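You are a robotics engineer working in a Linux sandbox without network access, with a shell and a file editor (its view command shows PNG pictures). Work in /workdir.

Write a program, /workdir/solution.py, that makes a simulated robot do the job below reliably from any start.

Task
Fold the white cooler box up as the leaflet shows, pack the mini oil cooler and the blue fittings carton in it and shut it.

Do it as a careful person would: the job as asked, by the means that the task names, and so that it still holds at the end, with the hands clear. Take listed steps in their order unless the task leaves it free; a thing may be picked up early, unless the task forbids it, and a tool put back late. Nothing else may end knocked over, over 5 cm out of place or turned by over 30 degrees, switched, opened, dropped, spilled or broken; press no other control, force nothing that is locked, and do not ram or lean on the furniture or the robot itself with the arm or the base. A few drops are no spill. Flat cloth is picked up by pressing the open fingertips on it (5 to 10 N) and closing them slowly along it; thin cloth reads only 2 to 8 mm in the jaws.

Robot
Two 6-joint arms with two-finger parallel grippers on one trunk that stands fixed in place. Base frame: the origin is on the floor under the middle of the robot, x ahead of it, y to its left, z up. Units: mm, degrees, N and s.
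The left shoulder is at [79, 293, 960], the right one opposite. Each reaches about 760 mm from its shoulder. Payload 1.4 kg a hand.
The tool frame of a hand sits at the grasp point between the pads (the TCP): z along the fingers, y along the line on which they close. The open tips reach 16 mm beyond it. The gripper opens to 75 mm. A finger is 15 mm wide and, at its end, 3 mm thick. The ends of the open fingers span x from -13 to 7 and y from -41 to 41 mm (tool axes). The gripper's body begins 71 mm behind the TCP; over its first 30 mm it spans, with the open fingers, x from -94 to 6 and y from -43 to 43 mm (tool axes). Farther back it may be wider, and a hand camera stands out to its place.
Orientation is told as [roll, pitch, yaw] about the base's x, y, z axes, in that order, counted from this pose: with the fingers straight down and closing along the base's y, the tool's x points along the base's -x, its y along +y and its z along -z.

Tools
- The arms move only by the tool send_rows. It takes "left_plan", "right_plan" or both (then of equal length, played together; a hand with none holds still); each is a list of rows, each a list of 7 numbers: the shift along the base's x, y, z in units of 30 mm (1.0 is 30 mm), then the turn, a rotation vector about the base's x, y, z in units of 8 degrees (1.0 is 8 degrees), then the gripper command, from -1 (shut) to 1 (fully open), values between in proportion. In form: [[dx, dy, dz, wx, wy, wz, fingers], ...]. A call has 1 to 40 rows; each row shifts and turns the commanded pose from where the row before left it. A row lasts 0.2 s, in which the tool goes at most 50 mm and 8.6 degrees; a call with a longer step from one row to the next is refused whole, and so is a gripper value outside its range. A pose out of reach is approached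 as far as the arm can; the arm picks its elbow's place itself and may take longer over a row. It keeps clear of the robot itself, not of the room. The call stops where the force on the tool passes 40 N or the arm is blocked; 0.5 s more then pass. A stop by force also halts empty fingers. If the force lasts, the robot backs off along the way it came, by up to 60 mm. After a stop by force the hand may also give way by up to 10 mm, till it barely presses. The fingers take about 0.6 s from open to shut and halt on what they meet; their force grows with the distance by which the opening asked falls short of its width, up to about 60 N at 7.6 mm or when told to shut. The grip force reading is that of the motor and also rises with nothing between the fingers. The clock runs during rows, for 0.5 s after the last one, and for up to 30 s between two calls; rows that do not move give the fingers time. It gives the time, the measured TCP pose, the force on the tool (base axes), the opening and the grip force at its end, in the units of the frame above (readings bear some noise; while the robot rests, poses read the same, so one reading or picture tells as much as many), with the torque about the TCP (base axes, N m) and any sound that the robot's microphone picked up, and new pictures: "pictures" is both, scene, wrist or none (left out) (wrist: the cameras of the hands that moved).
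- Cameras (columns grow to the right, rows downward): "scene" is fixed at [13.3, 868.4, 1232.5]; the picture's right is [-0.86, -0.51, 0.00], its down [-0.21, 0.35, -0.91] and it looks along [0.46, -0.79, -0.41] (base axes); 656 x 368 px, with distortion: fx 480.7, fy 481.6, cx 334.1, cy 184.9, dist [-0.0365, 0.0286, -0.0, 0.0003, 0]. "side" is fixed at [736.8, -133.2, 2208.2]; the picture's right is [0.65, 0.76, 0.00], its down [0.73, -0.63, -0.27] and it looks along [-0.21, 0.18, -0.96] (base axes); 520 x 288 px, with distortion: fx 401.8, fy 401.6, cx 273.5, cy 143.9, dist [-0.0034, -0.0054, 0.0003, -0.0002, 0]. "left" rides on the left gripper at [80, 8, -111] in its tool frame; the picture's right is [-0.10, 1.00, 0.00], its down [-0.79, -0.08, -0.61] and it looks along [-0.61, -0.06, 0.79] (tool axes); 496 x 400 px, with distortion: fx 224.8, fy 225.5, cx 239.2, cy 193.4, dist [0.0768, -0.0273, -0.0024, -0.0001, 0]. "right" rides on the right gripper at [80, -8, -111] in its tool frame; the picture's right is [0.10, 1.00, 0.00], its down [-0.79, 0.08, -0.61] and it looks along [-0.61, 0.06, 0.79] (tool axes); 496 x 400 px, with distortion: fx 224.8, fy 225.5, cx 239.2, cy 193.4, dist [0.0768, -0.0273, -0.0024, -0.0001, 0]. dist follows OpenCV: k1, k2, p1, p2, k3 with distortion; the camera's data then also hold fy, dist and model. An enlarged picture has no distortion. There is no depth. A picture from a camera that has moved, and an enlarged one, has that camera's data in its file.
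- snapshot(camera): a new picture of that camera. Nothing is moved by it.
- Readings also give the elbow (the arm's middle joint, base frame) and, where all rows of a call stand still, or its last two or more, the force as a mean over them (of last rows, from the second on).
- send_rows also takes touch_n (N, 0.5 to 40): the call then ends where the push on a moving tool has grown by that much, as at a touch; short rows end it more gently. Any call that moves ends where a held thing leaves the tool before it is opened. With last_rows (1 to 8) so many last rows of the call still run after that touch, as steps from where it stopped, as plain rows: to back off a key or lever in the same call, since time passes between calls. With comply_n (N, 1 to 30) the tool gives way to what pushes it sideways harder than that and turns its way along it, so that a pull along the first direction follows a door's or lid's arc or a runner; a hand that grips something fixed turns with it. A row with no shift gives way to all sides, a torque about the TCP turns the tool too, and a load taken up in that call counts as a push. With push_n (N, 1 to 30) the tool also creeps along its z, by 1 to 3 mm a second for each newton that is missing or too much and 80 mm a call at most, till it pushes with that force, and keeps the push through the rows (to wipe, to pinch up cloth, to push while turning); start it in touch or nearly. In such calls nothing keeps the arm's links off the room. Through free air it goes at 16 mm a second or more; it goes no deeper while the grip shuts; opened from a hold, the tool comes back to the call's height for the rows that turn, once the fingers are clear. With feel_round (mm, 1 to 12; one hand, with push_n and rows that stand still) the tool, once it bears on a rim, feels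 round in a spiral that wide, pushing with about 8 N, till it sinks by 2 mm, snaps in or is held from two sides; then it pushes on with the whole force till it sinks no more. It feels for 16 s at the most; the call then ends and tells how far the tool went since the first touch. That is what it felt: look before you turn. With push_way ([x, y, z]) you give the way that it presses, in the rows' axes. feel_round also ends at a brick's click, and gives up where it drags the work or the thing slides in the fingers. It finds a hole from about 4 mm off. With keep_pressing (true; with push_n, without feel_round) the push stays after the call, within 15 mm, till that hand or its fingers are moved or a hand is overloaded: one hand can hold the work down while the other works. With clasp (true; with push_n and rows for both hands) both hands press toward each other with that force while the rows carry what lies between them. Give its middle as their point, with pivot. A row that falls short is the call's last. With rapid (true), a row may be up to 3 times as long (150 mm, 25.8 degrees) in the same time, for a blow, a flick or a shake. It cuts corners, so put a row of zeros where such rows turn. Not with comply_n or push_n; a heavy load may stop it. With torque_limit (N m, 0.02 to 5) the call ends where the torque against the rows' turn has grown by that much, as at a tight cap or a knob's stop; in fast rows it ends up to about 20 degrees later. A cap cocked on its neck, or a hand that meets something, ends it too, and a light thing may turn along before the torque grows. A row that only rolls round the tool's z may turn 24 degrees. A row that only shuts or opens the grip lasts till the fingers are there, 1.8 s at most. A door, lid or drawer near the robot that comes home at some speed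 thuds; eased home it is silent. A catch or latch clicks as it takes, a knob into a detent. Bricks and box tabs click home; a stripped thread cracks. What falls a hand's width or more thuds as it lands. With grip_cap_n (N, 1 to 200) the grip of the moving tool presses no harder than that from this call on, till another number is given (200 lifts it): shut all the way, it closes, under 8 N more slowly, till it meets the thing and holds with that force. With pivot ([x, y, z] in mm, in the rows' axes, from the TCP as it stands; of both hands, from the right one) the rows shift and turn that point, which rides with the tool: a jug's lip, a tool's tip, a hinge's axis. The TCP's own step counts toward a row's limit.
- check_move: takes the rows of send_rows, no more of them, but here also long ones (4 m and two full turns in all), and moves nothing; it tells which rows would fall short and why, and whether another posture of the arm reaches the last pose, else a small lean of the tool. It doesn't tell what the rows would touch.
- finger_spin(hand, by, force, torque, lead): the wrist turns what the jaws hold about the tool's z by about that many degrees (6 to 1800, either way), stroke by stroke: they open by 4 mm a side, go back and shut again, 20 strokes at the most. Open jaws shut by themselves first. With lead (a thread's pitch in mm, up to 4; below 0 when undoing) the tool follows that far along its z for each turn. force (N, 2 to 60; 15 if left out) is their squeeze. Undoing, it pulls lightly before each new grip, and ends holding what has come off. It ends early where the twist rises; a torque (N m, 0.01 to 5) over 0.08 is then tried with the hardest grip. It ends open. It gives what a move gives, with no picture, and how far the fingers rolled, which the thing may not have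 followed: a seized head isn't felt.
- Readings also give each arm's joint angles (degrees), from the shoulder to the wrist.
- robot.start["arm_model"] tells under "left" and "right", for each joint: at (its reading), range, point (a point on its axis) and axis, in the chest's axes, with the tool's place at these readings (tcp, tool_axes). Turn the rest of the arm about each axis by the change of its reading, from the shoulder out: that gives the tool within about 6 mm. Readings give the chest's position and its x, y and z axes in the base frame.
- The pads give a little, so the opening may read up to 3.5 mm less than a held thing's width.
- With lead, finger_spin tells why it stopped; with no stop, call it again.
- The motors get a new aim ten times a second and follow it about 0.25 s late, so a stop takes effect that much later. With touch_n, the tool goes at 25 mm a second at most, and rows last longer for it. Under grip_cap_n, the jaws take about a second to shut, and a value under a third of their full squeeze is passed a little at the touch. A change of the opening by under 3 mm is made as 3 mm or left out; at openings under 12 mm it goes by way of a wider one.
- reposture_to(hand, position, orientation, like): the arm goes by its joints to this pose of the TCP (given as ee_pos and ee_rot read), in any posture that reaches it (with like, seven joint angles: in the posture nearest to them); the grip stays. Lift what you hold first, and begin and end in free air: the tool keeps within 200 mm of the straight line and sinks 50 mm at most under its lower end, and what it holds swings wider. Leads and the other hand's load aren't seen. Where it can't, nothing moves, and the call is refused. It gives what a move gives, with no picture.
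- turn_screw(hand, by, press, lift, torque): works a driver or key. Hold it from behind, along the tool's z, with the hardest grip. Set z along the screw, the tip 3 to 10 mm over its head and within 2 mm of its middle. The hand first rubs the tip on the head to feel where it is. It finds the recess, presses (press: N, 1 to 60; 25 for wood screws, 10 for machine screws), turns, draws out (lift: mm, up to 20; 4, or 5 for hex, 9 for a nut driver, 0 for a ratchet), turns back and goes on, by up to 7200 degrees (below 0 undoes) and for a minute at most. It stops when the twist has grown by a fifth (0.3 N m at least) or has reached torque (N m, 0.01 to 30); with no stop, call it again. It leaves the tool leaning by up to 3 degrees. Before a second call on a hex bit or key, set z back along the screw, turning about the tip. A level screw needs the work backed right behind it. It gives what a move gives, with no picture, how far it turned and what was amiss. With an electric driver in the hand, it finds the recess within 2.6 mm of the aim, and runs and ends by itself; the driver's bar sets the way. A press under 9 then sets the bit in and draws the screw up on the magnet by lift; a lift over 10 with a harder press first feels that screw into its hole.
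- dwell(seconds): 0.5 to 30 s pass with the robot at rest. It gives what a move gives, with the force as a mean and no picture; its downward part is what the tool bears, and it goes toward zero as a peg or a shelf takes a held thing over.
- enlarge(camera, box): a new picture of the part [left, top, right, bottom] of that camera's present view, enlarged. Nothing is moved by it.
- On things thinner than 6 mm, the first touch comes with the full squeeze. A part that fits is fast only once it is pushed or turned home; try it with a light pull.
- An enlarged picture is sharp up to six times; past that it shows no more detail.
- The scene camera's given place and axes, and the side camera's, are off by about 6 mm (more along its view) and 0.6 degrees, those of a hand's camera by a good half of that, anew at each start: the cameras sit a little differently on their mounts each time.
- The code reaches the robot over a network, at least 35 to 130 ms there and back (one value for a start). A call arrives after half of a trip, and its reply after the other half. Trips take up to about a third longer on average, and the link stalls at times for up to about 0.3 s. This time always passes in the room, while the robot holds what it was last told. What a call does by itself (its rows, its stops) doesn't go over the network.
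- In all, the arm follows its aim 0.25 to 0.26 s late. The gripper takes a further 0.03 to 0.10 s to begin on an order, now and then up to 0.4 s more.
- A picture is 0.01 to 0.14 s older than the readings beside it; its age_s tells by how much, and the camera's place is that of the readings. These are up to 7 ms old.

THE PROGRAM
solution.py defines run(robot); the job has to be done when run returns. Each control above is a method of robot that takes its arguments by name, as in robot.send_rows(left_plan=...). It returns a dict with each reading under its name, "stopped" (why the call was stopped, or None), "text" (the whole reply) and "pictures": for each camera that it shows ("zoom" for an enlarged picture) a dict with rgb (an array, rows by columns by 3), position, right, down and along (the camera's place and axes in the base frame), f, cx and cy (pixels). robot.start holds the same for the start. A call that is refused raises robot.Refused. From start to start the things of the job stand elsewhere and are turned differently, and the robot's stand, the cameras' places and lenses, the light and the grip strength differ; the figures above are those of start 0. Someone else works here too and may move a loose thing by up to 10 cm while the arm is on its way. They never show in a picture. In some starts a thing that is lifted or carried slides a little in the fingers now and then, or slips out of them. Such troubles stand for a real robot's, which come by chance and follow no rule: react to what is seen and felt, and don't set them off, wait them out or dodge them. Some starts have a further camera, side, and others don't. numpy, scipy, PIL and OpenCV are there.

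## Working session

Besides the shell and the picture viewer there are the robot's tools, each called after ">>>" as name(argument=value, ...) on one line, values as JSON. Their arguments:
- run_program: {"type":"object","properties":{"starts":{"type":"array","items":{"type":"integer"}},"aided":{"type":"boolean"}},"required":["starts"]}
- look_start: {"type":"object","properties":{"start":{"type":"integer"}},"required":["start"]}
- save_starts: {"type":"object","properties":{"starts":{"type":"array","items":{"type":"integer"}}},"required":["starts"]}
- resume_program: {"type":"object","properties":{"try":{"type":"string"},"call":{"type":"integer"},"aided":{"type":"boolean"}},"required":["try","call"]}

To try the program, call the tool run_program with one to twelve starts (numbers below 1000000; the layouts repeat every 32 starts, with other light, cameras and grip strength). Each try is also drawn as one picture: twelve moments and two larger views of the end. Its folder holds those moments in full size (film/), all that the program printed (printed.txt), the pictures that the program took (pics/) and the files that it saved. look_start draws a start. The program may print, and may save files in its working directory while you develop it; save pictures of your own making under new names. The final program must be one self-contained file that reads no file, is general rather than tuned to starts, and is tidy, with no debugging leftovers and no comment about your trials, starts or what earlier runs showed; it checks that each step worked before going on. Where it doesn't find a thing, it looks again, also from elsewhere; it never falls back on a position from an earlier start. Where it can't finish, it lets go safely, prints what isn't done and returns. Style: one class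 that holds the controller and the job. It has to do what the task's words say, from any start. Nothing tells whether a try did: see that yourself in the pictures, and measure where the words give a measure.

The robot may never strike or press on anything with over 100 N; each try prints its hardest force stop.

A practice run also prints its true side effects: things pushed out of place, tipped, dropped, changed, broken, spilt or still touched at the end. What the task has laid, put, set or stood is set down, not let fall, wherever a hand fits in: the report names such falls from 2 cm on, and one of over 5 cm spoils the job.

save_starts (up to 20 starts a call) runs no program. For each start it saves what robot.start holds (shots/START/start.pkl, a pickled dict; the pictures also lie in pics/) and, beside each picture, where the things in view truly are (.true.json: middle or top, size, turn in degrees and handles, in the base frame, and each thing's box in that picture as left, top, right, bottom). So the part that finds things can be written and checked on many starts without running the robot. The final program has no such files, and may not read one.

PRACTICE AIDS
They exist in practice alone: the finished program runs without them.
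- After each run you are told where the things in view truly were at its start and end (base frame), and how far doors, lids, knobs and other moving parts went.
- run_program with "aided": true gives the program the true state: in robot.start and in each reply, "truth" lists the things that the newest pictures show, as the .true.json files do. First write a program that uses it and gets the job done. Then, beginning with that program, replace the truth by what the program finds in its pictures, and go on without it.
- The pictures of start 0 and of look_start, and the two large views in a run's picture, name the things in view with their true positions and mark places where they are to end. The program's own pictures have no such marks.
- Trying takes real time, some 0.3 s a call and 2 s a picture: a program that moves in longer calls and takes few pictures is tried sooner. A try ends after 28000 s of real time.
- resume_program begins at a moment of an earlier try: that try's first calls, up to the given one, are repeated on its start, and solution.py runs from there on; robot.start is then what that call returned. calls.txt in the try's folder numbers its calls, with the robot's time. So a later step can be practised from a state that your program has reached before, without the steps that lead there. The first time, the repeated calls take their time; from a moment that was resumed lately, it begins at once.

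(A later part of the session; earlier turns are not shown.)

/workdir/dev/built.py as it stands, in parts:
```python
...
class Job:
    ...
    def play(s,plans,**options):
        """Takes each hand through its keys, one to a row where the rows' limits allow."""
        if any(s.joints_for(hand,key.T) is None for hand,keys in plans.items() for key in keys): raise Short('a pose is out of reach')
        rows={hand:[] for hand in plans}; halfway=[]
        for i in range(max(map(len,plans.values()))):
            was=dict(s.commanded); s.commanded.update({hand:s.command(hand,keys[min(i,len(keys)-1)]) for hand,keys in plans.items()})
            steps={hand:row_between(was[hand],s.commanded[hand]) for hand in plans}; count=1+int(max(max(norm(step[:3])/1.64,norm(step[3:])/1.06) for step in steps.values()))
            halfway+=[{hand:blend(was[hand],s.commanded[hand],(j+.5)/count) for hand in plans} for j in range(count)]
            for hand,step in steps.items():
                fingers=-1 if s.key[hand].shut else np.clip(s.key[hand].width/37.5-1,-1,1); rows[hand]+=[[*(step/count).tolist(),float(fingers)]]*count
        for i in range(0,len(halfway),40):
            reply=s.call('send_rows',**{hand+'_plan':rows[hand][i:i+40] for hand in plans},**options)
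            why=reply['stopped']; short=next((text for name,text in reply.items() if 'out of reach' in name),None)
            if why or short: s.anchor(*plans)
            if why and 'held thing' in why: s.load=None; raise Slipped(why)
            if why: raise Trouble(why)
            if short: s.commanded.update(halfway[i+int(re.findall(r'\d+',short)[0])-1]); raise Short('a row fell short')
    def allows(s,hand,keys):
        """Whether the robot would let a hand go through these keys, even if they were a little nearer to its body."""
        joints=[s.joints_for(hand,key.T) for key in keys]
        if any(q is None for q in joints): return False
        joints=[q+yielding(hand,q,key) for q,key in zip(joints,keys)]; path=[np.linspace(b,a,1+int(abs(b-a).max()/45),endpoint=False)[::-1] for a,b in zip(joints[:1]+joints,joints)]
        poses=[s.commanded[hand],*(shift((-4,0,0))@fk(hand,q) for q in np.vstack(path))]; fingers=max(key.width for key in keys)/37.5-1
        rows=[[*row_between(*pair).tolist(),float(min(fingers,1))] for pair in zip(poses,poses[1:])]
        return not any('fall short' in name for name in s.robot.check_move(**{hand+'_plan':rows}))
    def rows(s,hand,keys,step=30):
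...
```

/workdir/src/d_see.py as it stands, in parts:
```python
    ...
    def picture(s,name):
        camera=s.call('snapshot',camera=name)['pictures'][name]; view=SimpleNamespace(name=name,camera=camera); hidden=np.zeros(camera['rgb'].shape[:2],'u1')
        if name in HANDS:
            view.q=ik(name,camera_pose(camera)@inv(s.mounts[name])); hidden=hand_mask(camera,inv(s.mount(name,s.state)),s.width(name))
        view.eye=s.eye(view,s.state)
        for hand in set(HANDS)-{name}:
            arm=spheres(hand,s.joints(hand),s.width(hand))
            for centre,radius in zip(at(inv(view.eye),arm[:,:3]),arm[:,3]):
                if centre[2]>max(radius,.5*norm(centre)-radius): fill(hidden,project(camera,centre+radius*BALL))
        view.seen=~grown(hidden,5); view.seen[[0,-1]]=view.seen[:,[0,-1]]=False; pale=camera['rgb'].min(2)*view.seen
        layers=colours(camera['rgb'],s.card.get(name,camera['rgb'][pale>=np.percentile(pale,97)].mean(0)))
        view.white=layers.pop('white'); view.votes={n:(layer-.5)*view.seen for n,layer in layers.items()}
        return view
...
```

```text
truly, at the end (base frame, mm): white cooler box middle [414.0, 48.0, 741.0], turned 9.0 degrees; mini oil cooler middle [409.0, 75.0, 756.0], turned -171.0 degrees; white cooler box inside top [414.0, 50.0, 743.0], turned 9.0 degrees; blue fittings carton middle [401.0, 20.0, 756.0], turned -171.0 degrees; white cooler box left back ear middle [338.0, 105.0, 764.0], turned to 89.4 degrees (shut 90.0, open 0.0); white cooler box back wall middle [403.0, 120.0, 764.0], turned to 87.4 degrees (shut 90.0, open 0.0); white cooler box lid middle [413.0, 55.0, 783.0], turned to 95.4 degrees (shut 90.0, open 0.0); white cooler box left lid wing middle [328.0, 39.0, 766.0], turned to 92.6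 degrees (shut 90.0, open 0.0); white cooler box left side middle [324.0, 33.0, 764.0], turned to 89.7 degrees (shut 90.0, open 0.0); white cooler box right back ear middle [469.0, 126.0, 764.0], turned to 89.4 degrees (shut 90.0, open 0.0); white cooler box left front ear middle [363.0, -30.0, 764.0], turned to 89.6 degrees (shut 90.0, open 0.0); white cooler box wall top middle [425.0, -20.0, 786.0], turned to 91.8 degrees (shut 90.0, open 0.0); white cooler box front wall middle [426.0, -23.0, 764.0], turned to 89.4 degrees (shut 90.0, open 0.0); white cooler box inner wall middle [425.0, -16.0, 764.0], turned to 87.3 degrees (shut 90.0, open 0.0); white cooler box right lid wing middle [498.0, 67.0, 766.0], turned to 93.4 degrees (shut 90.0, open 0.0); white cooler box lid flap middle [424.0, -11.0, 762.0], turned to 84.1 degrees (shut 90.0, open 0.0)
truly, parts that move: white cooler box right front ear turns from 90 (shut) to 0 (open) degrees: -0 at the start, -76.3 to 147.6 on the way, 89.6 at the end; white cooler box right side turns from 90 (shut) to 0 (open) degrees: 0 at the start, -0.1 to 161.9 on the way, 89.7 at the end; white cooler box inner wall turns from 90 (shut) to 0 (open) degrees: 0 at the start, 0 to 106.6 on the way, 87.3 at the end; white cooler box wall top turns from 90 (shut) to 0 (open) degrees: -0 at the start, -0.1 to 97.4 on the way, 91.8 at the end; white cooler box front wall turns from 90 (shut) to 0 (open) degrees: -0 at the start, -0.3 to 90.6 on the way, 89.4 at the end; white cooler box right back ear turns from 90 (shut) to 0 (open) degrees: 0 at the start, -76.8 to 148.3 on the way, 89.4 at the end; white cooler box left front ear turns from 90 (shut) to 0 (open) degrees: -0 at the start, -71.9 to 151.1 on the way, 89.6 at the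 end; white cooler box left side turns from 90 (shut) to 0 (open) degrees: 0 at the start, 0 to 160.9 on the way, 89.7 at the end

start 2054: the program ran to its end; ended at 994 s after 640 calls; force stops 0; side effects: none; picture: runs/098_start2054/film.png
truly, at the start (base frame, mm): white cooler box middle [446.0, 154.0, 741.0], turned -60.0 degrees; mini oil cooler middle [528.0, -81.0, 753.0], turned -8.0 degrees; white cooler box inside top [447.0, 155.0, 743.0], turned -60.0 degrees; blue fittings carton middle [380.0, -93.0, 753.0], turned 128.0 degrees; white cooler box left side middle [388.0, 253.0, 741.0], turned to 0.0 degrees (shut 90.0, open 0.0); white cooler box left front ear middle [305.0, 204.0, 741.0], turned to -0.0 degrees (shut 90.0, open 0.0); white cooler box front wall middle [364.0, 107.0, 741.0], turned to -0.0 degrees (shut 90.0, open 0.0); white cooler box left back ear middle [469.0, 300.0, 741.0], turned to 0.0 degrees (shut 90.0, open 0.0); white cooler box wall top middle [342.0, 94.0, 741.0], turned to -0.0 degrees (shut 90.0, open 0.0); white cooler box back wall middle [527.0, 202.0, 741.0], turned to -0.0 degrees (shut 90.0, open 0.0); white cooler box inner wall middle [320.0, 81.0, 741.0], turned to 0.0 degrees (shut 90.0, open 0.0); white cooler box right side middle [503.0, 55.0, 741.0], turned to 0.0 degrees (shut 90.0, open 0.0); white cooler box left lid wing middle [554.0, 338.0, 741.0], turned to 0.0 degrees (shut 90.0, open 0.0); white cooler box right front ear middle [420.0, 7.0, 741.0], turned to -0.0 degrees (shut 90.0, open 0.0); white cooler box lid middle [604.0, 246.0, 741.0], turned to -0.0 degrees (shut 90.0, open 0.0); white cooler box right back ear middle [584.0, 103.0, 741.0], turned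 to 0.0 degrees (shut 90.0, open 0.0)
truly, at the end (base frame, mm): white cooler box middle [410.0, 49.0, 741.0], turned 10.0 degrees; mini oil cooler middle [404.0, 78.0, 756.0], turned 8.0 degrees; white cooler box inside top [410.0, 51.0, 743.0], turned 10.0 degrees; blue fittings carton middle [398.0, 22.0, 756.0], turned -170.0 degrees; white cooler box left back ear middle [333.0, 105.0, 764.0], turned to 89.4 degrees (shut 90.0, open 0.0); white cooler box back wall middle [397.0, 121.0, 764.0], turned to 87.4 degrees (shut 90.0, open 0.0); white cooler box lid middle [409.0, 56.0, 783.0], turned to 95.4 degrees (shut 90.0, open 0.0); white cooler box left lid wing middle [324.0, 39.0, 766.0], turned to 90.4 degrees (shut 90.0, open 0.0); white cooler box left side middle [320.0, 33.0, 764.0], turned to 89.7 degrees (shut 90.0, open 0.0); white cooler box right back ear middle [463.0, 129.0, 764.0], turned to 89.4 degrees (shut 90.0, open 0.0); white cooler box left front ear middle [360.0, -29.0, 764.0], turned to 89.6 degrees (shut 90.0, open 0.0); white cooler box wall top middle [422.0, -18.0, 787.0], turned to 88.7 degrees (shut 90.0, open 0.0); white cooler box front wall middle [423.0, -21.0, 764.0], turned to 89.3 degrees (shut 90.0, open 0.0); white cooler box right lid wing middle [494.0, 70.0, 766.0], turned to 92.1 degrees (shut 90.0, open 0.0); white cooler box inner wall middle [422.0, -14.0, 765.0], turned to 90.4 degrees (shut 90.0, open 0.0); white cooler box lid flap middle [421.0, -10.0, 762.0], turned to 84.1 degrees (shut 90.0, open 0.0)
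truly, parts that move: white cooler box left side turns from 90 (shut) to 0 (open) degrees: 0 at the start, 0 to 147.6 on the way, 89.7 at the end; white cooler box left front ear turns from 90 (shut) to 0 (open) degrees: -0 at the start, -27.5 to 150.9 on the way, 89.6 at the end; white cooler box front wall turns from 90 (shut) to 0 (open) degrees: -0 at the start, -0.3 to 90.6 on the way, 89.3 at the end; white cooler box left back ear turns from 90 (shut) to 0 (open) degrees: 0 at the start, -27.8 to 151.5 on the way, 89.4 at the end; white cooler box wall top turns from 90 (shut) to 0 (open) degrees: -0 at the start, -0 to 97.6 on the way, 88.7 at the end; white cooler box back wall turns from 90 (shut) to 0 (open) degrees: -0 at the start, -1.1 to 90.6 on the way, 87.4 at the end; white cooler box inner wall turns from 90 (shut) to 0 (open) degrees: 0 at the start, 0 to 103.4 on the way, 90.4 at the end; white cooler box right side turns from 90 (shut) to 0 (open) degrees: 0 at the start, 0 to 161.6 on the way, 89.7 at the end

start 2056: the program ran to its end; ended at 1310 s after 786 calls; force stops 1, the hardest at 40 N; side effects: none; picture: runs/098_start2056/film.png
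truly, at the start (base frame, mm): white cooler box middle [404.0, 26.0, 741.0], turned -110.0 degrees; mini oil cooler middle [570.0, -300.0, 753.0], turned -175.0 degrees; white cooler box inside top [406.0, 26.0, 743.0], turned -110.0 degrees; blue fittings carton middle [412.0, -202.0, 753.0], turned 175.0 degrees; folded blue t-shirt middle [432.0, 516.0, 769.0], turned -89.0 degrees; folded blue t-shirt middle [440.0, 507.0, 749.0], turned -91.0 degrees; white cooler box left front ear middle [353.0, 166.0, 741.0], turned to -0.0 degrees (shut 90.0, open 0.0); white cooler box left side middle [444.0, 133.0, 741.0], turned to 0.0 degrees (shut 90.0, open 0.0)
truly, at the end (base frame, mm): white cooler box middle [358.0, 35.0, 741.0], turned 11.0 degrees; mini oil cooler middle [570.0, -300.0, 753.0], turned -175.0 degrees; white cooler box inside top [358.0, 36.0, 743.0], turned 11.0 degrees; blue fittings carton middle [412.0, -202.0, 753.0], turned 175.0 degrees; white cooler box lid flap middle [308.0, 297.0, 761.0], turned to 0.5 degrees (shut 90.0, open 0.0); white cooler box right lid wing middle [426.0, 236.0, 753.0], turned to 0.1 degrees (shut 90.0, open 0.0); white cooler box lid middle [324.0, 214.0, 753.0], turned to -1.0 degrees (shut 90.0, open 0.0); white cooler box right back ear middle [410.0, 117.0, 764.0], turned to 83.9 degrees (shut 90.0, open 0.0); white cooler box left lid wing middle [222.0, 197.0, 753.0], turned to 0.2 degrees (shut 90.0, open 0.0); white cooler box back wall middle [341.0, 127.0, 744.0], turned to 6.5 degrees (shut 90.0, open 0.0); white cooler box wall top middle [377.0, -63.0, 781.0], turned to 31.7 degrees (shut 90.0, open 0.0); white cooler box inner wall middle [373.0, -43.0, 792.0], turned to 73.2 degrees (shut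 90.0, open 0.0); folded blue t-shirt middle [432.0, 516.0, 769.0], turned -89.0 degrees; white cooler box left back ear middle [281.0, 91.0, 763.0], turned to 86.3 degrees (shut 90.0, open 0.0); folded blue t-shirt middle [440.0, 508.0, 749.0], turned -91.0 degrees; white cooler box front wall middle [374.0, -49.0, 759.0], turned to 52.4 degrees (shut 90.0, open 0.0)
truly, parts that move: white cooler box left front ear turns from 90 (shut) to 0 (open) degrees: -0 at the start, -76.6 to 151.5 on the way, 88.6 at the end; white cooler box left side turns from 90 (shut) to 0 (open) degrees: 0 at the start, -0.1 to 162 on the way, 91.9 at the end; white cooler box wall top turns from 90 (shut) to 0 (open) degrees: -0 at the start, -0.3 to 60.9 on the way, 31.7 at the end; white cooler box inner wall turns from 90 (shut) to 0 (open) degrees: 0 at the start, -0.1 to 127 on the way, 73.2 at the end; white cooler box right side turns from 90 (shut) to 0 (open) degrees: 0 at the start, 0 to 148.4 on the way, 89.2 at the end; white cooler box front wall turns from 90 (shut) to 0 (open) degrees: -0 at the start, -0.3 to 90.7 on the way, 52.4 at the end; white cooler box right front ear turns from 90 (shut) to 0 (open) degrees: -0 at the start, -28.7 to 151 on the way, 87.3 at the end; white cooler box right back ear turns from 90 (shut) to 0 (open) degrees: 0 at the start, -29.4 to 147.1 on the way, 83.9 at the end
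Not done: could not lock the front wall

start 2060: the program ran to its end; ended at 951 s after 610 calls; force stops 0; side effects: none; picture: runs/098_start2060/film.png
truly, at the start (base frame, mm): white cooler box middle [423.0, 30.0, 741.0], turned 4.0 degrees; mini oil cooler middle [604.0, -92.0, 753.0], turned -137.0 degrees; white cooler box inside top [423.0, 31.0, 743.0], turned 4.0 degrees; blue fittings carton middle [522.0, -220.0, 753.0], turned 86.0 degrees; white cooler box left back ear middle [303.0, 116.0, 741.0], turned to 0.0 degrees (shut 90.0, open 0.0); white cooler box left side middle [309.0, 23.0, 741.0], turned to 0.0 degrees (shut 90.0, open 0.0); white cooler box back wall middle [417.0, 124.0, 741.0], turned to -0.0 degrees (shut 90.0, open 0.0); white cooler box left lid wing middle [308.0, 209.0, 741.0], turned to 0.0 degrees (shut 90.0, open 0.0); white cooler box lid middle [411.0, 213.0, 741.0], turned to 0.0 degrees (shut 90.0, open 0.0); white cooler box left front ear middle [315.0, -74.0, 741.0], turned to -0.0 degrees (shut 90.0, open 0.0); white cooler box front wall middle [429.0, -64.0, 741.0], turned to -0.0 degrees (shut 90.0, open 0.0); white cooler box wall top middle [430.0, -90.0, 741.0], turned to -0.0 degrees (shut 90.0, open 0.0); white cooler box right back ear middle [531.0, 130.0, 741.0], turned to 0.0 degrees (shut 90.0, open 0.0); white cooler box right side middle [537.0, 37.0, 741.0], turned to 0.0 degrees (shut 90.0, open 0.0); white cooler box inner wall middle [432.0, -116.0, 741.0], turned to 0.0 degrees (shut 90.0, open 0.0); white cooler box lid flap middle [406.0, 297.0, 741.0], turned to 0.0 degrees (shut 90.0, open 0.0)
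truly, at the end (base frame, mm): white cooler box middle [419.0, 3.0, 741.0], turned 8.0 degrees; mini oil cooler middle [419.0, 29.0, 756.0], turned -172.0 degrees; white cooler box inside top [419.0, 4.0, 743.0], turned 8.0 degrees; blue fittings carton middle [403.0, -26.0, 756.0], turned -172.0 degrees; white cooler box left back ear middle [343.0, 61.0, 764.0], turned to 89.4 degrees (shut 90.0, open 0.0); white cooler box left front ear middle [366.0, -74.0, 764.0], turned to 89.6 degrees (shut 90.0, open 0.0); white cooler box back wall middle [408.0, 75.0, 764.0], turned to 87.4 degrees (shut 90.0, open 0.0); white cooler box wall top middle [429.0, -65.0, 786.0], turned to 93.5 degrees (shut 90.0, open 0.0); white cooler box lid middle [418.0, 10.0, 783.0], turned to 95.4 degrees (shut 90.0, open 0.0); white cooler box front wall middle [429.0, -68.0, 764.0], turned to 89.4 degrees (shut 90.0, open 0.0); white cooler box inner wall middle [428.0, -61.0, 764.0], turned to 85.6 degrees (shut 90.0, open 0.0); white cooler box left lid wing middle [333.0, -5.0, 766.0], turned to 95.0 degrees (shut 90.0, open 0.0); white cooler box lid flap middle [428.0, -57.0, 762.0], turned to 84.1 degrees (shut 90.0, open 0.0); white cooler box right back ear middle [474.0, 80.0, 764.0], turned to 89.4 degrees (shut 90.0, open 0.0); white cooler box left side middle [328.0, -10.0, 764.0], turned to 89.7 degrees (shut 90.0, open 0.0); white cooler box right front ear middle [491.0, -56.0, 764.0], turned to 89.6 degrees (shut 90.0, open 0.0)
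truly, parts that move: white cooler box left back ear turns from 90 (shut) to 0 (open) degrees: 0 at the start, -33 to 151.8 on the way, 89.4 at the end; white cooler box left side turns from 90 (shut) to 0 (open) degrees: 0 at the start, 0 to 149.3 on the way, 89.7 at the end; white cooler box back wall turns from 90 (shut) to 0 (open) degrees: -0 at the start, -0.9 to 90.6 on the way, 87.4 at the end; white cooler box left lid wing turns from 90 (shut) to 0 (open) degrees: 0 at the start, 0 to 162.8 on the way, 95 at the end; white cooler box lid turns from 90 (shut) to 0 (open) degrees: 0 at the start, -0.5 to 95.5 on the way, 95.4 at the end; white cooler box left front ear turns from 90 (shut) to 0 (open) degrees: -0 at the start, -32.4 to 151.8 on the way, 89.6 at the end; white cooler box front wall turns from 90 (shut) to 0 (open) degrees: -0 at the start, -0.2 to 90.7 on the way, 89.4 at the end; white cooler box wall top turns from 90 (shut) to 0 (open) degrees: -0 at the start, -0.1 to 98.7 on the way, 93.5 at the end

start 2064: the program ran to its end; ended at 955 s after 641 calls; force stops 0; side effects: none; picture: runs/098_start2064/film.png
truly, at the start (base frame, mm): white cooler box middle [476.0, 266.0, 741.0], turned -44.0 degrees; mini oil cooler middle [638.0, 54.0, 753.0], turned 161.0 degrees; white cooler box inside top [477.0, 267.0, 743.0], turned -44.0 degrees; blue fittings carton middle [484.0, -6.0, 753.0], turned 121.0 degrees; white cooler box left front ear middle [327.0, 276.0, 741.0], turned to -0.0 degrees (shut 90.0, open 0.0); white cooler box wall top middle [392.0, 179.0, 741.0], turned to -0.0 degrees (shut 90.0, open 0.0); white cooler box inner wall middle [375.0, 161.0, 741.0], turned to 0.0 degrees (shut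 90.0, open 0.0); white cooler box front wall middle [410.0, 198.0, 741.0], turned to -0.0 degrees (shut 90.0, open 0.0); white cooler box left side middle [394.0, 345.0, 741.0], turned to 0.0 degrees (shut 90.0, open 0.0); white cooler box left back ear middle [459.0, 412.0, 741.0], turned to 0.0 degrees (shut 90.0, open 0.0); white cooler box right front ear middle [491.0, 117.0, 741.0], turned to -0.0 degrees (shut 90.0, open 0.0); white cooler box back wall middle [542.0, 333.0, 741.0], turned to -0.0 degrees (shut 90.0, open 0.0); white cooler box right side middle [558.0, 186.0, 741.0], turned to 0.0 degrees (shut 90.0, open 0.0); white cooler box left lid wing middle [531.0, 472.0, 741.0], turned to 0.0 degrees (shut 90.0, open 0.0); white cooler box right back ear middle [623.0, 254.0, 741.0], turned to 0.0 degrees (shut 90.0, open 0.0); white cooler box lid middle [604.0, 397.0, 741.0], turned to 0.0 degrees (shut 90.0, open 0.0)
truly, at the end (base frame, mm): white cooler box middle [411.0, 60.0, 741.0], turned 13.0 degrees; mini oil cooler middle [405.0, 89.0, 756.0], turned -167.0 degrees; white cooler box inside top [410.0, 62.0, 743.0], turned 13.0 degrees; blue fittings carton middle [397.0, 33.0, 756.0], turned 14.0 degrees; white cooler box left back ear middle [330.0, 112.0, 764.0], turned to 89.4 degrees (shut 90.0, open 0.0); white cooler box back wall middle [394.0, 131.0, 764.0], turned to 87.4 degrees (shut 90.0, open 0.0); white cooler box lid middle [409.0, 67.0, 783.0], turned to 95.2 degrees (shut 90.0, open 0.0); white cooler box left lid wing middle [325.0, 45.0, 766.0], turned to 92.5 degrees (shut 90.0, open 0.0); white cooler box left side middle [321.0, 39.0, 764.0], turned to 89.6 degrees (shut 90.0, open 0.0); white cooler box right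 back ear middle [459.0, 142.0, 764.0], turned to 89.4 degrees (shut 90.0, open 0.0); white cooler box left front ear middle [365.0, -21.0, 764.0], turned to 89.6 degrees (shut 90.0, open 0.0); white cooler box wall top middle [426.0, -6.0, 787.0], turned to 90.5 degrees (shut 90.0, open 0.0); white cooler box front wall middle [427.0, -10.0, 764.0], turned to 89.4 degrees (shut 90.0, open 0.0); white cooler box inner wall middle [425.0, -3.0, 764.0], turned to 88.6 degrees (shut 90.0, open 0.0); white cooler box right lid wing middle [493.0, 85.0, 766.0], turned to 93.9 degrees (shut 90.0, open 0.0); white cooler box lid flap middle [424.0, 2.0, 762.0], turned to 84.3 degrees (shut 90.0, open 0.0)
truly, parts that move: white cooler box left front ear turns from 90 (shut) to 0 (open) degrees: -0 at the start, -18.4 to 151.5 on the way, 89.6 at the end; white cooler box wall top turns from 90 (shut) to 0 (open) degrees: -0 at the start, -0 to 98.4 on the way, 90.5 at the end; white cooler box inner wall turns from 90 (shut) to 0 (open) degrees: 0 at the start, 0 to 105.3 on the way, 88.6 at the end; white cooler box front wall turns from 90 (shut) to 0 (open) degrees: -0 at the start, -0.3 to 90.7 on the way, 89.4 at the end; white cooler box left side turns from 90 (shut) to 0 (open) degrees: 0 at the start, 0 to 144.3 on the way, 89.6 at the end; white cooler box left back ear turns from 90 (shut) to 0 (open) degrees: 0 at the start, -18.9 to 150.4 on the way, 89.4 at the end; white cooler box right front ear turns from 90 (shut) to 0 (open) degrees: -0 at the start, -24.8 to 151.6 on the way, 89.6 at the end; white cooler box back wall turns from 90 (shut) to 0 (open) degrees: -0 at the start, -2 to 90.6 on the way, 87.4 at the end

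start 2065: the program ran to its end; ended at 886 s after 581 calls; force stops 0; side effects: none; picture: runs/098_start2065/film.png
truly, at the start (base frame, mm): white cooler box middle [469.0, 152.0, 741.0], turned -56.0 degrees; mini oil cooler middle [601.0, -51.0, 753.0], turned -41.0 degrees; white cooler box inside top [470.0, 153.0, 743.0], turned -56.0 degrees; blue fittings carton middle [453.0, -112.0, 753.0], turned -2.0 degrees; folded blue t-shirt middle [482.0, 666.0, 769.0], turned -89.0 degrees; white cooler box left side middle [405.0, 246.0, 741.0], turned to 0.0 degrees (shut 90.0, open 0.0); folded blue t-shirt middle [490.0, 657.0, 749.0], turned -91.0 degrees; white cooler box left back ear middle [482.0, 299.0, 741.0], turned to 0.0 degrees (shut 90.0, open 0.0); white cooler box left front ear middle [325.0, 191.0, 741.0], turned to -0.0 degrees (shut 90.0, open 0.0); white cooler box left lid wing middle [564.0, 343.0, 741.0], turned to 0.0 degrees (shut 90.0, open 0.0)
truly, at the end (base frame, mm): white cooler box middle [412.0, 47.0, 741.0], turned 10.0 degrees; mini oil cooler middle [409.0, 75.0, 756.0], turned 7.0 degrees; white cooler box inside top [412.0, 49.0, 743.0], turned 10.0 degrees; blue fittings carton middle [399.0, 19.0, 756.0], turned 10.0 degrees; white cooler box left back ear middle [336.0, 104.0, 764.0], turned to 89.4 degrees (shut 90.0, open 0.0); white cooler box back wall middle [400.0, 119.0, 764.0], turned to 87.4 degrees (shut 90.0, open 0.0); white cooler box lid middle [411.0, 54.0, 783.0], turned to 95.4 degrees (shut 90.0, open 0.0); white cooler box left lid wing middle [327.0, 38.0, 766.0], turned to 95.5 degrees (shut 90.0, open 0.0); white cooler box left side middle [322.0, 32.0, 764.0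], turned to 89.7 degrees (shut 90.0, open 0.0); white cooler box right back ear middle [466.0, 126.0, 764.0], turned to 89.4 degrees (shut 90.0, open 0.0); white cooler box left front ear middle [362.0, -31.0, 764.0], turned to 89.6 degrees (shut 90.0, open 0.0); white cooler box wall top middle [424.0, -20.0, 787.0], turned to 90.5 degrees (shut 90.0, open 0.0); white cooler box front wall middle [424.0, -24.0, 764.0], turned to 89.3 degrees (shut 90.0, open 0.0); white cooler box inner wall middle [423.0, -17.0, 764.0], turned to 88.6 degrees (shut 90.0, open 0.0); white cooler box lid flap middle [422.0, -12.0, 762.0], turned to 84.1 degrees (shut 90.0, open 0.0); white cooler box right lid wing middle [497.0, 67.0, 766.0], turned to 90.9 degrees (shut 90.0, open 0.0)
truly, parts that move: white cooler box left side turns from 90 (shut) to 0 (open) degrees: 0 at the start, 0 to 145.3 on the way, 89.7 at the end; white cooler box left back ear turns from 90 (shut) to 0 (open) degrees: 0 at the start, -21.4 to 151.8 on the way, 89.4 at the end; white cooler box left front ear turns from 90 (shut) to 0 (open) degrees: -0 at the start, -21 to 151.3 on the way, 89.6 at the end; white cooler box left lid wing turns from 90 (shut) to 0 (open) degrees: 0 at the start, -0.1 to 163 on the way, 95.5 at the end; white cooler box wall top turns from 90 (shut) to 0 (open) degrees: -0 at the start, -0 to 97.9 on the way, 90.5 at the end; white cooler box front wall turns from 90 (shut) to 0 (open) degrees: -0 at the start, -0.7 to 90.7 on the way, 89.3 at the end; white cooler box inner wall turns from 90 (shut) to 0 (open) degrees: 0 at the start, 0 to 107.2 on the way, 88.6 at the end; white cooler box right front ear turns from 90 (shut) to 0 (open) degrees: -0 at the start, -14.4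 to 150.5 on the way, 89.6 at the end

start 2067: the program ran to its end; ended at 1025 s after 686 calls; force stops 0; side effects: none; picture: runs/098_start2067/film.png
truly, at the start (base frame, mm): white cooler box middle [488.0, 207.0, 741.0], turned -83.0 degrees; mini oil cooler middle [542.0, -76.0, 753.0], turned -28.0 degrees; white cooler box inside top [490.0, 207.0, 743.0], turned -83.0 degrees; blue fittings carton middle [369.0, -22.0, 753.0], turned -58.0 degrees; white cooler box inner wall middle [343.0, 190.0, 741.0], turned to 0.0 degrees (shut 90.0, open 0.0); white cooler box left front ear middle [378.0, 309.0, 741.0], turned to -0.0 degrees (shut 90.0, open 0.0); white cooler box wall top middle [369.0, 193.0, 741.0], turned to -0.0 degrees (shut 90.0, open 0.0); white cooler box front wall middle [394.0, 196.0, 741.0], turned to -0.0 degrees (shut 90.0, open 0.0); white cooler box left side middle [474.0, 320.0, 741.0], turned to 0.0 degrees (shut 90.0, open 0.0); white cooler box right front ear middle [405.0, 82.0, 741.0], turned to -0.0 degrees (shut 90.0, open 0.0); white cooler box right side middle [502.0, 94.0, 741.0], turned to 0.0 degrees (shut 90.0, open 0.0); white cooler box left back ear middle [567.0, 331.0, 741.0], turned to 0.0 degrees (shut 90.0, open 0.0); white cooler box back wall middle [582.0, 218.0, 741.0], turned to -0.0 degrees (shut 90.0, open 0.0); white cooler box right back ear middle [594.0, 105.0, 741.0], turned to 0.0 degrees (shut 90.0, open 0.0); white cooler box left lid wing middle [660.0, 332.0, 741.0], turned to 0.0 degrees (shut 90.0, open 0.0); white cooler box lid middle [670.0, 229.0, 741.0], turned to -0.0 degrees (shut 90.0, open 0.0)
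truly, at the end (base frame, mm): white cooler box middle [415.0, 56.0, 741.0], turned 11.0 degrees; mini oil cooler middle [408.0, 85.0, 756.0], turned 11.0 degrees; white cooler box inside top [414.0, 57.0, 743.0], turned 11.0 degrees; blue fittings carton middle [399.0, 26.0, 756.0], turned -169.0 degrees; white cooler box left back ear middle [337.0, 110.0, 764.0], turned to 89.4 degrees (shut 90.0, open 0.0); white cooler box back wall middle [401.0, 127.0, 764.0], turned to 87.5 degrees (shut 90.0, open 0.0); white cooler box lid middle [413.0, 62.0, 783.0], turned to 95.4 degrees (shut 90.0, open 0.0); white cooler box left lid wing middle [328.0, 44.0, 766.0], turned to 89.1 degrees (shut 90.0, open 0.0); white cooler box left side middle [325.0, 38.0, 764.0], turned to 89.7 degrees (shut 90.0, open 0.0); white cooler box right back ear middle [467.0, 135.0, 764.0], turned to 89.4 degrees (shut 90.0, open 0.0); white cooler box left front ear middle [366.0, -23.0, 764.0], turned to 89.6 degrees (shut 90.0, open 0.0); white cooler box wall top middle [428.0, -12.0, 786.0], turned to 92.2 degrees (shut 90.0, open 0.0); white cooler box front wall middle [428.0, -15.0, 764.0], turned to 89.4 degrees (shut 90.0, open 0.0); white cooler box inner wall middle [427.0, -8.0, 764.0], turned to 86.9 degrees (shut 90.0, open 0.0); white cooler box right lid wing middle [498.0, 77.0, 766.0], turned to 93.2 degrees (shut 90.0, open 0.0); white cooler box lid flap middle [426.0, -3.0, 762.0], turned to 84.2 degrees (shut 90.0, open 0.0)
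truly, parts that move: white cooler box inner wall turns from 90 (shut) to 0 (open) degrees: 0 at the start, 0 to 109.6 on the way, 86.9 at the end; white cooler box left front ear turns from 90 (shut) to 0 (open) degrees: -0 at the start, -75.2 to 151.5 on the way, 89.6 at the end; white cooler box wall top turns from 90 (shut) to 0 (open) degrees: -0 at the start, -0 to 97.4 on the way, 92.2 at the end; white cooler box front wall turns from 90 (shut) to 0 (open) degrees: -0 at the start, -0.3 to 90.6 on the way, 89.4 at the end; white cooler box left side turns from 90 (shut) to 0 (open) degrees: 0 at the start, 0 to 161.5 on the way, 89.7 at the end; white cooler box right front ear turns from 90 (shut) to 0 (open) degrees: -0 at the start, -77.2 to 151.8 on the way, 89.6 at the end; white cooler box right side turns from 90 (shut) to 0 (open) degrees: 0 at the start, -0.1 to 162.1 on the way, 89.7 at the end; white cooler box left back ear turns from 90 (shut) to 0 (open) degrees: 0 at the start, -75.7 to 151.5 on the way, 89.4 at the end

start 2070: the program ran to its end; ended at 867 s after 591 calls; force stops 0; side effects: none; picture: runs/098_start2070/film.png
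truly, at the start (base frame, mm): white cooler box middle [451.0, 31.0, 741.0], turned -28.0 degrees; mini oil cooler middle [328.0, -224.0, 753.0], turned -91.0 degrees; white cooler box inside top [452.0, 32.0, 743.0], turned -28.0 degrees; blue fittings carton middle [444.0, -234.0, 753.0], turned -139.0 degrees; folded blue t-shirt middle [382.0, 566.0, 769.0], turned -89.0 degrees; white cooler box inner wall middle [382.0, -97.0, 741.0], turned to 0.0 degrees (shut 90.0, open 0.0); folded blue t-shirt middle [390.0, 557.0, 749.0], turned -91.0 degrees; white cooler box wall top middle [394.0, -75.0, 741.0], turned to -0.0 degrees (shut 90.0, open 0.0); white cooler box front wall middle [407.0, -52.0, 741.0], turned to -0.0 degrees (shut 90.0, open 0.0); white cooler box right front ear middle [506.0, -108.0, 741.0], turned to -0.0 degrees (shut 90.0, open 0.0); white cooler box left lid wing middle [447.0, 244.0, 741.0], turned to 0.0 degrees (shut 90.0, open 0.0); white cooler box left front ear middle [305.0, -1.0, 741.0], turned to -0.0 degrees (shut 90.0, open 0.0); white cooler box left back ear middle [395.0, 167.0, 741.0], turned to 0.0 degrees (shut 90.0, open 0.0); white cooler box right side middle [552.0, -23.0, 741.0], turned to 0.0 degrees (shut 90.0, open 0.0); white cooler box lid flap middle [577.0, 267.0, 741.0], turned to 0.0 degrees (shut 90.0, open 0.0); white cooler box lid middle [537.0, 193.0, 741.0], turned to 0.0 degrees (shut 90.0, open 0.0)
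truly, at the end (base frame, mm): white cooler box middle [528.0, 107.0, 741.0], turned 58.0 degrees; mini oil cooler middle [506.0, 122.0, 756.0], turned -121.0 degrees; white cooler box inside top [527.0, 108.0, 743.0], turned 58.0 degrees; blue fittings carton middle [541.0, 76.0, 756.0], turned -124.0 degrees; white cooler box right side middle [577.0, 184.0, 764.0], turned to 89.5 degrees (shut 90.0, open 0.0); white cooler box right back ear middle [505.0, 200.0, 764.0], turned to 85.7 degrees (shut 90.0, open 0.0); white cooler box right front ear middle [620.0, 123.0, 764.0], turned to 89.6 degrees (shut 90.0, open 0.0); white cooler box wall top middle [586.0, 70.0, 786.0], turned to 94.0 degrees (shut 90.0, open 0.0); white cooler box inner wall middle [583.0, 72.0, 764.0], turned to 85.0 degrees (shut 90.0, open 0.0); white cooler box front wall middle [589.0, 68.0, 764.0], turned to 89.4 degrees (shut 90.0, open 0.0); white cooler box back wall middle [449.0, 157.0, 741.0], turned to -0.0 degrees (shut 90.0, open 0.0); leaflet middle [753.0, 112.0, 873.0], turned -105.0 degrees; white cooler box left front ear middle [552.0, 17.0, 764.0], turned to 89.6 degrees (shut 90.0, open 0.0); white cooler box left back ear middle [434.0, 88.0, 764.0], turned to 87.3 degrees (shut 90.0, open 0.0); white cooler box right lid wing middle [417.0, 279.0, 758.0], turned to 93.2 degrees (shut 90.0, open 0.0); white cooler box left side middle [479.0, 29.0, 764.0], turned to 89.6 degrees (shut 90.0, open 0.0)
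truly, parts that move: white cooler box inner wall turns from 90 (shut) to 0 (open) degrees: 0 at the start, 0 to 106 on the way, 85 at the end; white cooler box wall top turns from 90 (shut) to 0 (open) degrees: -0 at the start, -0 to 98.2 on the way, 94 at the end; white cooler box front wall turns from 90 (shut) to 0 (open) degrees: -0 at the start, -0.2 to 90.7 on the way, 89.4 at the end; white cooler box right front ear turns from 90 (shut) to 0 (open) degrees: -0 at the start, -14.7 to 151.4 on the way, 89.6 at the end; white cooler box left lid wing turns from 90 (shut) to 0 (open) degrees: 0 at the start, 0 to 151.5 on the way, 89.9 at the end; white cooler box left front ear turns from 90 (shut) to 0 (open) degrees: -0 at the start, -19.8 to 151.8 on the way, 89.6 at the end; white cooler box left back ear turns from 90 (shut) to 0 (open) degrees: 0 at the start, -20.2 to 151.6 on the way, 87.3 at the end; white cooler box right side turns from 90 (shut) to 0 (open) degrees: 0 at the start, 0 to 143.2 on the way, 89.5 at the end
Not done: could not fold the flap TK

start 2071: the program ran to its end; ended at 1030 s after 684 calls; force stops 0; side effects: none; picture: runs/098_start2071/film.png
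truly, at the start (base frame, mm): white cooler box middle [411.0, 28.0, 741.0], turned 69.0 degrees; mini oil cooler middle [589.0, -207.0, 753.0], turned 173.0 degrees; white cooler box inside top [409.0, 28.0, 743.0], turned 69.0 degrees; blue fittings carton middle [391.0, -194.0, 753.0], turned 154.0 degrees; white cooler box lid middle [239.0, 93.0, 741.0], turned to -0.0 degrees (shut 90.0, open 0.0); white cooler box back wall middle [323.0, 61.0, 741.0], turned to -0.0 degrees (shut 90.0, open 0.0); white cooler box left lid wing middle [200.0, -3.0, 741.0], turned to 0.0 degrees (shut 90.0, open 0.0); white cooler box left back ear middle [283.0, -46.0, 741.0], turned to 0.0 degrees (shut 90.0, open 0.0); white cooler box lid flap middle [160.0, 123.0, 741.0], turned to -0.0 degrees (shut 90.0, open 0.0); white cooler box right lid wing middle [274.0, 191.0, 741.0], turned to 0.0 degrees (shut 90.0, open 0.0); white cooler box right back ear middle [363.0, 168.0, 741.0], turned to 0.0 degrees (shut 90.0, open 0.0); white cooler box left side middle [370.0, -79.0, 741.0], turned to 0.0 degrees (shut 90.0, open 0.0); white cooler box right side middle [451.0, 135.0, 741.0], turned to -0.0 degrees (shut 90.0, open 0.0); white cooler box left front ear middle [461.0, -113.0, 741.0], turned to 0.0 degrees (shut 90.0, open 0.0); white cooler box front wall middle [499.0, -6.0, 741.0], turned to -0.0 degrees (shut 90.0, open 0.0); white cooler box wall top middle [523.0, -15.0, 741.0], turned to 0.0 degrees (shut 90.0, open 0.0)
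truly, at the end (base frame, mm): white cooler box middle [413.0, 13.0, 741.0], turned 11.0 degrees; mini oil cooler middle [410.0, 39.0, 756.0], turned -170.0 degrees; white cooler box inside top [413.0, 15.0, 743.0], turned 11.0 degrees; blue fittings carton middle [397.0, -17.0, 756.0], turned -169.0 degrees; white cooler box left back ear middle [336.0, 68.0, 764.0], turned to 89.5 degrees (shut 90.0, open 0.0); white cooler box back wall middle [400.0, 84.0, 764.0], turned to 87.4 degrees (shut 90.0, open 0.0); white cooler box left front ear middle [364.0, -66.0, 764.0], turned to 89.6 degrees (shut 90.0, open 0.0); white cooler box wall top middle [426.0, -55.0, 787.0], turned to 89.0 degrees (shut 90.0, open 0.0); white cooler box lid middle [412.0, 20.0, 783.0], turned to 95.4 degrees (shut 90.0, open 0.0); white cooler box front wall middle [426.0, -58.0, 764.0], turned to 89.3 degrees (shut 90.0, open 0.0); white cooler box left lid wing middle [328.0, 2.0, 766.0], turned to 96.2 degrees (shut 90.0, open 0.0); white cooler box right back ear middle [466.0, 92.0, 764.0], turned to 89.4 degrees (shut 90.0, open 0.0); white cooler box inner wall middle [425.0, -51.0, 765.0], turned to 90.1 degrees (shut 90.0, open 0.0); white cooler box lid flap middle [424.0, -46.0, 762.0], turned to 84.2 degrees (shut 90.0, open 0.0); white cooler box left side middle [323.0, -4.0, 764.0], turned to 89.7 degrees (shut 90.0, open 0.0); white cooler box right front ear middle [488.0, -43.0, 764.0], turned to 89.6 degrees (shut 90.0, open 0.0)
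truly, parts that move: white cooler box lid turns from 90 (shut) to 0 (open) degrees: -0 at the start, -0.2 to 95.4 on the way, 95.4 at the end; white cooler box back wall turns from 90 (shut) to 0 (open) degrees: -0 at the start, -1 to 90.6 on the way, 87.4 at the end; white cooler box left lid wing turns from 90 (shut) to 0 (open) degrees: 0 at the start, 0 to 163.2 on the way, 96.2 at the end; white cooler box left back ear turns from 90 (shut) to 0 (open) degrees: 0 at the start, -33.8 to 151.5 on the way, 89.5 at the end; white cooler box lid flap turns from 90 (shut) to 0 (open) degrees: -0 at the start, -0 to 106.1 on the way, 84.2 at the end; white cooler box right lid wing turns from 90 (shut) to 0 (open) degrees: 0 at the start, -0.1 to 161.9 on the way, 95.2 at the end; white cooler box right back ear turns from 90 (shut) to 0 (open) degrees: 0 at the start, -14.8 to 143 on the way, 89.4 at the end; white cooler box left side turns from 90 (shut) to 0 (open) degrees: 0 at the start, -0.1 to 149.5 on the way, 89.7 at the end

start 2077: the program ran to its end; ended at 971 s after 657 calls; force stops 0; side effects: none; picture: runs/098_start2077/film.png
truly, at the start (base frame, mm): white cooler box middle [497.0, 236.0, 741.0], turned -19.0 degrees; mini oil cooler middle [593.0, 7.0, 753.0], turned 111.0 degrees; white cooler box inside top [498.0, 238.0, 743.0], turned -19.0 degrees; blue fittings carton middle [464.0, -18.0, 753.0], turned -151.0 degrees; white cooler box left side middle [389.0, 274.0, 741.0], turned to 0.0 degrees (shut 90.0, open 0.0); white cooler box left front ear middle [357.0, 183.0, 741.0], turned to -0.0 degrees (shut 90.0, open 0.0); white cooler box inner wall middle [449.0, 99.0, 741.0], turned to 0.0 degrees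 (shut 90.0, open 0.0); white cooler box left back ear middle [421.0, 362.0, 741.0], turned to 0.0 degrees (shut 90.0, open 0.0); white cooler box wall top middle [457.0, 123.0, 741.0], turned to -0.0 degrees (shut 90.0, open 0.0); white cooler box front wall middle [466.0, 147.0, 741.0], turned to -0.0 degrees (shut 90.0, open 0.0); white cooler box left lid wing middle [461.0, 446.0, 741.0], turned to 0.0 degrees (shut 90.0, open 0.0); white cooler box back wall middle [528.0, 325.0, 741.0], turned to -0.0 degrees (shut 90.0, open 0.0); white cooler box right front ear middle [572.0, 107.0, 741.0], turned to -0.0 degrees (shut 90.0, open 0.0); white cooler box lid middle [558.0, 409.0, 741.0], turned to 0.0 degrees (shut 90.0, open 0.0); white cooler box right side middle [605.0, 198.0, 741.0], turned to 0.0 degrees (shut 90.0, open 0.0); white cooler box right back ear middle [635.0, 287.0, 741.0], turned to 0.0 degrees (shut 90.0, open 0.0)
truly, at the end (base frame, mm): white cooler box middle [409.0, 57.0, 741.0], turned 12.0 degrees; mini oil cooler middle [406.0, 82.0, 756.0], turned -169.0 degrees; white cooler box inside top [409.0, 59.0, 743.0], turned 12.0 degrees; blue fittings carton middle [399.0, 26.0, 756.0], turned -169.0 degrees; white cooler box left back ear middle [331.0, 111.0, 764.0], turned to 89.4 degrees (shut 90.0, open 0.0); white cooler box back wall middle [395.0, 128.0, 764.0], turned to 87.7 degrees (shut 90.0, open 0.0); white cooler box lid middle [408.0, 64.0, 783.0], turned to 95.1 degrees (shut 90.0, open 0.0); white cooler box left lid wing middle [323.0, 45.0, 766.0], turned to 89.5 degrees (shut 90.0, open 0.0); white cooler box left side middle [320.0, 39.0, 764.0], turned to 89.7 degrees (shut 90.0, open 0.0); white cooler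 box right back ear middle [461.0, 138.0, 764.0], turned to 89.4 degrees (shut 90.0, open 0.0); white cooler box left front ear middle [361.0, -22.0, 764.0], turned to 89.6 degrees (shut 90.0, open 0.0); white cooler box wall top middle [423.0, -10.0, 786.0], turned to 92.4 degrees (shut 90.0, open 0.0); white cooler box front wall middle [424.0, -13.0, 764.0], turned to 89.4 degrees (shut 90.0, open 0.0); white cooler box right lid wing middle [492.0, 79.0, 766.0], turned to 94.3 degrees (shut 90.0, open 0.0); white cooler box inner wall middle [422.0, -6.0, 764.0], turned to 86.7 degrees (shut 90.0, open 0.0); white cooler box lid flap middle [421.0, -2.0, 762.0], turned to 84.6 degrees (shut 90.0, open 0.0)
truly, parts that move: white cooler box left side turns from 90 (shut) to 0 (open) degrees: 0 at the start, 0 to 147.5 on the way, 89.7 at the end; white cooler box left front ear turns from 90 (shut) to 0 (open) degrees: -0 at the start, -27.3 to 151.6 on the way, 89.6 at the end; white cooler box inner wall turns from 90 (shut) to 0 (open) degrees: 0 at the start, 0 to 108.2 on the way, 86.7 at the end; white cooler box left back ear turns from 90 (shut) to 0 (open) degrees: 0 at the start, -27.8 to 151 on the way, 89.4 at the end; white cooler box wall top turns from 90 (shut) to 0 (open) degrees: -0 at the start, -0 to 97.4 on the way, 92.4 at the end; white cooler box front wall turns from 90 (shut) to 0 (open) degrees: -0 at the start, -0.3 to 90.6 on the way, 89.4 at the end; white cooler box left lid wing turns from 90 (shut) to 0 (open) degrees: 0 at the start, 0 to 153.7 on the way, 89.5 at the end; white cooler box back wall turns from 90 (shut) to 0 (open) degrees: -0 at the start, -1.7 to 90.6 on the way, 87.7 at the end
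```

```bash
cd /workdir; cat > /tmp/mont.py <<'E'
import cv2,numpy as np,glob,sys
run,lo,hi,out=sys.argv[1],int(sys.argv[2]),int(sys.argv[3]),sys.argv[4]
F=[f for f in sorted(glob.glob('runs/%s/pics/*.png'%run)) if 'zoom' not in f][lo:hi or None]; ims=[]
for f in F:
    im=cv2.resize(cv2.imread(f),(310,250)); cv2.putText(im,f.split('/')[-1][:-4],(5,18),0,.6,(0,255,255),2); ims.append(im)
ims+=[ims[0]*0]*(-len(ims)%5)
cv2.imwrite(out,np.vstack([np.hstack(ims[i:i+5]) for i in range(0,len(ims),5)]))
E
python3 /tmp/mont.py 098_start2048 -25 0 /tmp/m48.png; python3 /tmp/mont.py 098_start2070 -25 0 /tmp/m70.png; tail -62 runs/098_start2048/calls.txt | tr '\n' ';' | sed 's/send_rows/S/g; s/ s / /g; s/snapshot/P/g; s/check_move/C/g'; echo; echo; tail -130 runs/098_start2070/calls.txt | tr '\n' ';' | sed 's/send_rows/S/g; s/ s / /g; s/snapshot/P/g; s/check_move/C/g'; echo; sed -n 1,35p src/g_steps.py | cut -c1-240
```

```text
455 738.7 S;456 738.8 P;457 739.1 C;458 739.9 S;459 740.9 S;460 741.8 S;461 741.8 P;462 742.2 C;463 742.9 S;464 743.7 S;465 744.5 S;466 746.5 S;467 748.0 dwell;468 749.2 S;469 749.2 P;470 752.3 S;471 752.4 P;472 752.6 C;473 753.4 S;474 754.1 S;475 754.9 S;476 754.9 P;477 755.1 C;478 755.9 S;479 756.7 S;480 757.4 S;481 758.8 S;482 761.6 S;483 762.8 S;484 765.0 S;485 765.7 S;486 766.5 S;487 767.3 S;488 769.5 S;489 771.2 S;490 772.0 S;491 772.0 P;492 774.5 S;493 774.6 P;494 774.9 C;495 775.7 S;496 776.5 S;497 777.3 S;498 777.4 P;499 777.7 C;500 778.5 S;501 779.8 S;502 782.6 S;503 785.1 S;504 785.2 P;505 787.3 S;506 787.4 P;507 787.5 P;508 793.1 S;509 793.1 P;510 793.3 P;511 796.5 S;512 796.5 P;513 796.7 P;514 799.6 S;515 799.6 P;516 799.8 P;

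462 688.1 C;463 688.9 S;464 689.6 S;465 690.8 S;466 694.8 S;467 695.5 S;468 696.9 S;469 697.6 S;470 697.7 P;471 704.6 S;472 704.6 P;473 706.9 C;474 709.9 S;475 709.9 P;476 712.3 C;477 715.1 S;478 715.1 P;479 716.9 C;480 724.5 S;481 724.6 P;482 726.2 C;483 726.9 S;484 727.7 S;485 728.4 S;486 728.5 P;487 728.8 C;488 729.5 S;489 730.4 S;490 731.2 S;491 732.3 S;492 736.4 S;493 737.3 S;494 738.6 S;495 739.4 S;496 739.4 P;497 748.8 S;498 748.9 P;499 749.2 C;500 750.0 S;501 750.7 S;502 751.5 S;503 751.5 P;504 751.9 C;505 752.6 S;506 753.4 S;507 754.1 S;508 755.3 S;509 759.3 S;510 760.0 S;511 761.4 S;512 762.3 S;513 762.3 P;514 770.2 S;515 770.2 P;516 770.6 C;517 771.3 S;518 772.1 S;519 772.9 S;520 772.9 P;521 773.3 C;522 774.0 S;523 775.2 S;524 779.3 S;525 780.0 S;526 781.4 S;527 782.1 S;528 782.2 P;529 786.5 S;530 786.5 P;531 788.2 C;532 789.0 S;533 789.7 S;534 790.6 S;535 790.6 P;536 791.0 C;537 791.8 S;538 792.5 S;539 793.2 S;540 794.4 S;541 798.4 S;542 799.2 S;543 800.5 S;544 801.3 S;545 801.4 P;546 805.0 S;547 805.0 P;548 805.2 P;549 810.8 S;550 810.9 P;551 812.8 C;552 813.6 S;553 813.6 P;554 814.0 C;555 814.8 S;556 815.9 S;557 819.9 S;558 820.7 S;559 822.0 S;560 822.8 S;561 822.9 P;562 831.6 S;563 831.6 P;564 832.0 C;565 832.8 S;566 833.6 S;567 834.6 S;568 834.6 P;569 835.0 C;570 835.8 S;571 836.9 S;572 840.9 S;573 841.9 S;574 843.4 S;575 844.1 S;576 844.2 P;577 855.0 S;578 855.0 P;579 855.4 C;580 856.1 S;581 856.9 S;582 857.9 S;583 857.9 P;584 858.2 C;585 858.9 S;586 860.1 S;587 864.3 S;588 865.0 S;589 866.4 S;590 867.2 S;591 867.2 P;

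    # ---- The steps. Each has a maker of keys, whose arguments span the postures to choose from: the place along
    # a crease, the fingers' tilt along it, and which way round the hand is (spin).

    def crease_line(s,name,along=0):
        point,out,axis=crease(name); return at(s.box,point+axis*along),s.box_way(*out),s.box_way(*axis)
    def nip_keys(s,name,along,tilt,spin,top):
        """One fingertip presses beside a crease, the other's pad takes the lying flap by its edge and swings it up."""
        point,out,axis=s.crease_line(name,along*spin); inset,press=6,22; wide=flap_length(name)+inset+7
        def key(angle,width,press=0,side=0,outer=0,up=0,**more):
            cos,sin=cos_sin(angle); R=axes(out*sin-UP*cos+axis*tan(tilt),spin*axis)
            contact=np.array([corner(R,-UP)[0],-np.sign(R[:,1]@out)*(width/2+1.5+np.clip(angle/5,-1.5,1.5)),16])
            return Key(pose(point-out*inset+UP*(up+1.5),R,contact),-press*UP-side*out,width,contact,moment=-axis*outer*width/1000,**more)
        grip=partial(key,width=wide-9,press=press,side=press*.22,shut=True,firm=True)
        return [key(-3,wide,up=12),key(-3,wide,1.5,rows=4),key(-3,wide,press,outer=6,rows=3),grip(-3,outer=4,rows=6),grip(top/2,outer=-4),grip(top,outer=-4),
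                key(top,wide+5,press,rows=2),key(top-15,wide+8,rows=2),key(0,wide+8,up=35)]
    def nips(s,name):
        along,top=({26:0},{42:0,34:6}) if name=='WT' else(spread(.05,SPAN[name]),{50:0,42:3,34:6}); options=variants(s.nip_keys,name,along=along,tilt=spread(.4,7),spin=EITHER,top=top)
        return options,[n for n in HINGE if name in chain(n) or name=='WT' and n in('RF','LF')]
    def nip(s,name):
        hand,keys=s.begin(*s.nips(name)); s.expect(**{name:20})
        if name=='WT': s.expect(spread=5,IW=max(6,s.folds['IW']))
        s.move(hand,*keys[1:3]); s.move(hand,*keys[3:6],grip_cap_n=11.5 if name=='WT' else 13); s.call('dwell',seconds=3); s.move(hand,*keys[6:],grip_cap_n=200)
    def pinch_keys(s,name,along,tilt,spin,skew):
        """The keys that take a flap by its faces, and a maker of further ones that hold it at an angle to the table."""
        point,out,axis=crease(name); point=point+axis*along; out,axis=s.box_way(*out),s.box_way(*axis); length=flap_length(name)
        hinge=lambda front:at(s.box@panel(name,{**s.folds,'FW':front}),point); start=sum(s.folds[n] for n in chain('IW' if name=='WT' else name)); first=max(start+skew*(start<50),40)
        headroom=hinge(s.folds['FW'])[2]+length*cos_sin(start)[1]-TABLE-6; depth=min(length*.75-13.7,headroom/cos_sin(first)[1]); cos,sin=cos_sin(first-start)
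        def key(angle,width=3,force=ZERO,back=0,off=0,lag=0,front=s.folds['FW'],**more):
            c,n=cos_sin(angle); flap=out*c+UP*n; fingers=-rot(-axis*lag)@flap; R=axes(fingers+axis*tan(tilt),spin*axis); contact=corner(R,fingers)*(1,0,1)
            return Key(pose(hinge(front)+flap*(length*cos-depth+back)+(UP*c-out*n)*off,R,contact),force,width,contact,shut=width==3,**more)
        return [key(first,22,back=depth+6,off=6.5-length*sin),key(first,22,off=6.5-length*sin,rows=4),key(first,rows=5)],first,key
    def turn_keys(s,name,**posture):
        """A flap is bent beyond the angle that it is to keep."""
        entry,first,key=s.pinch_keys(name,**posture); over=OVERBEND[name]; rest=.64*over-5; far=min(over,142); last=min(over,154); press=-3*UP
```

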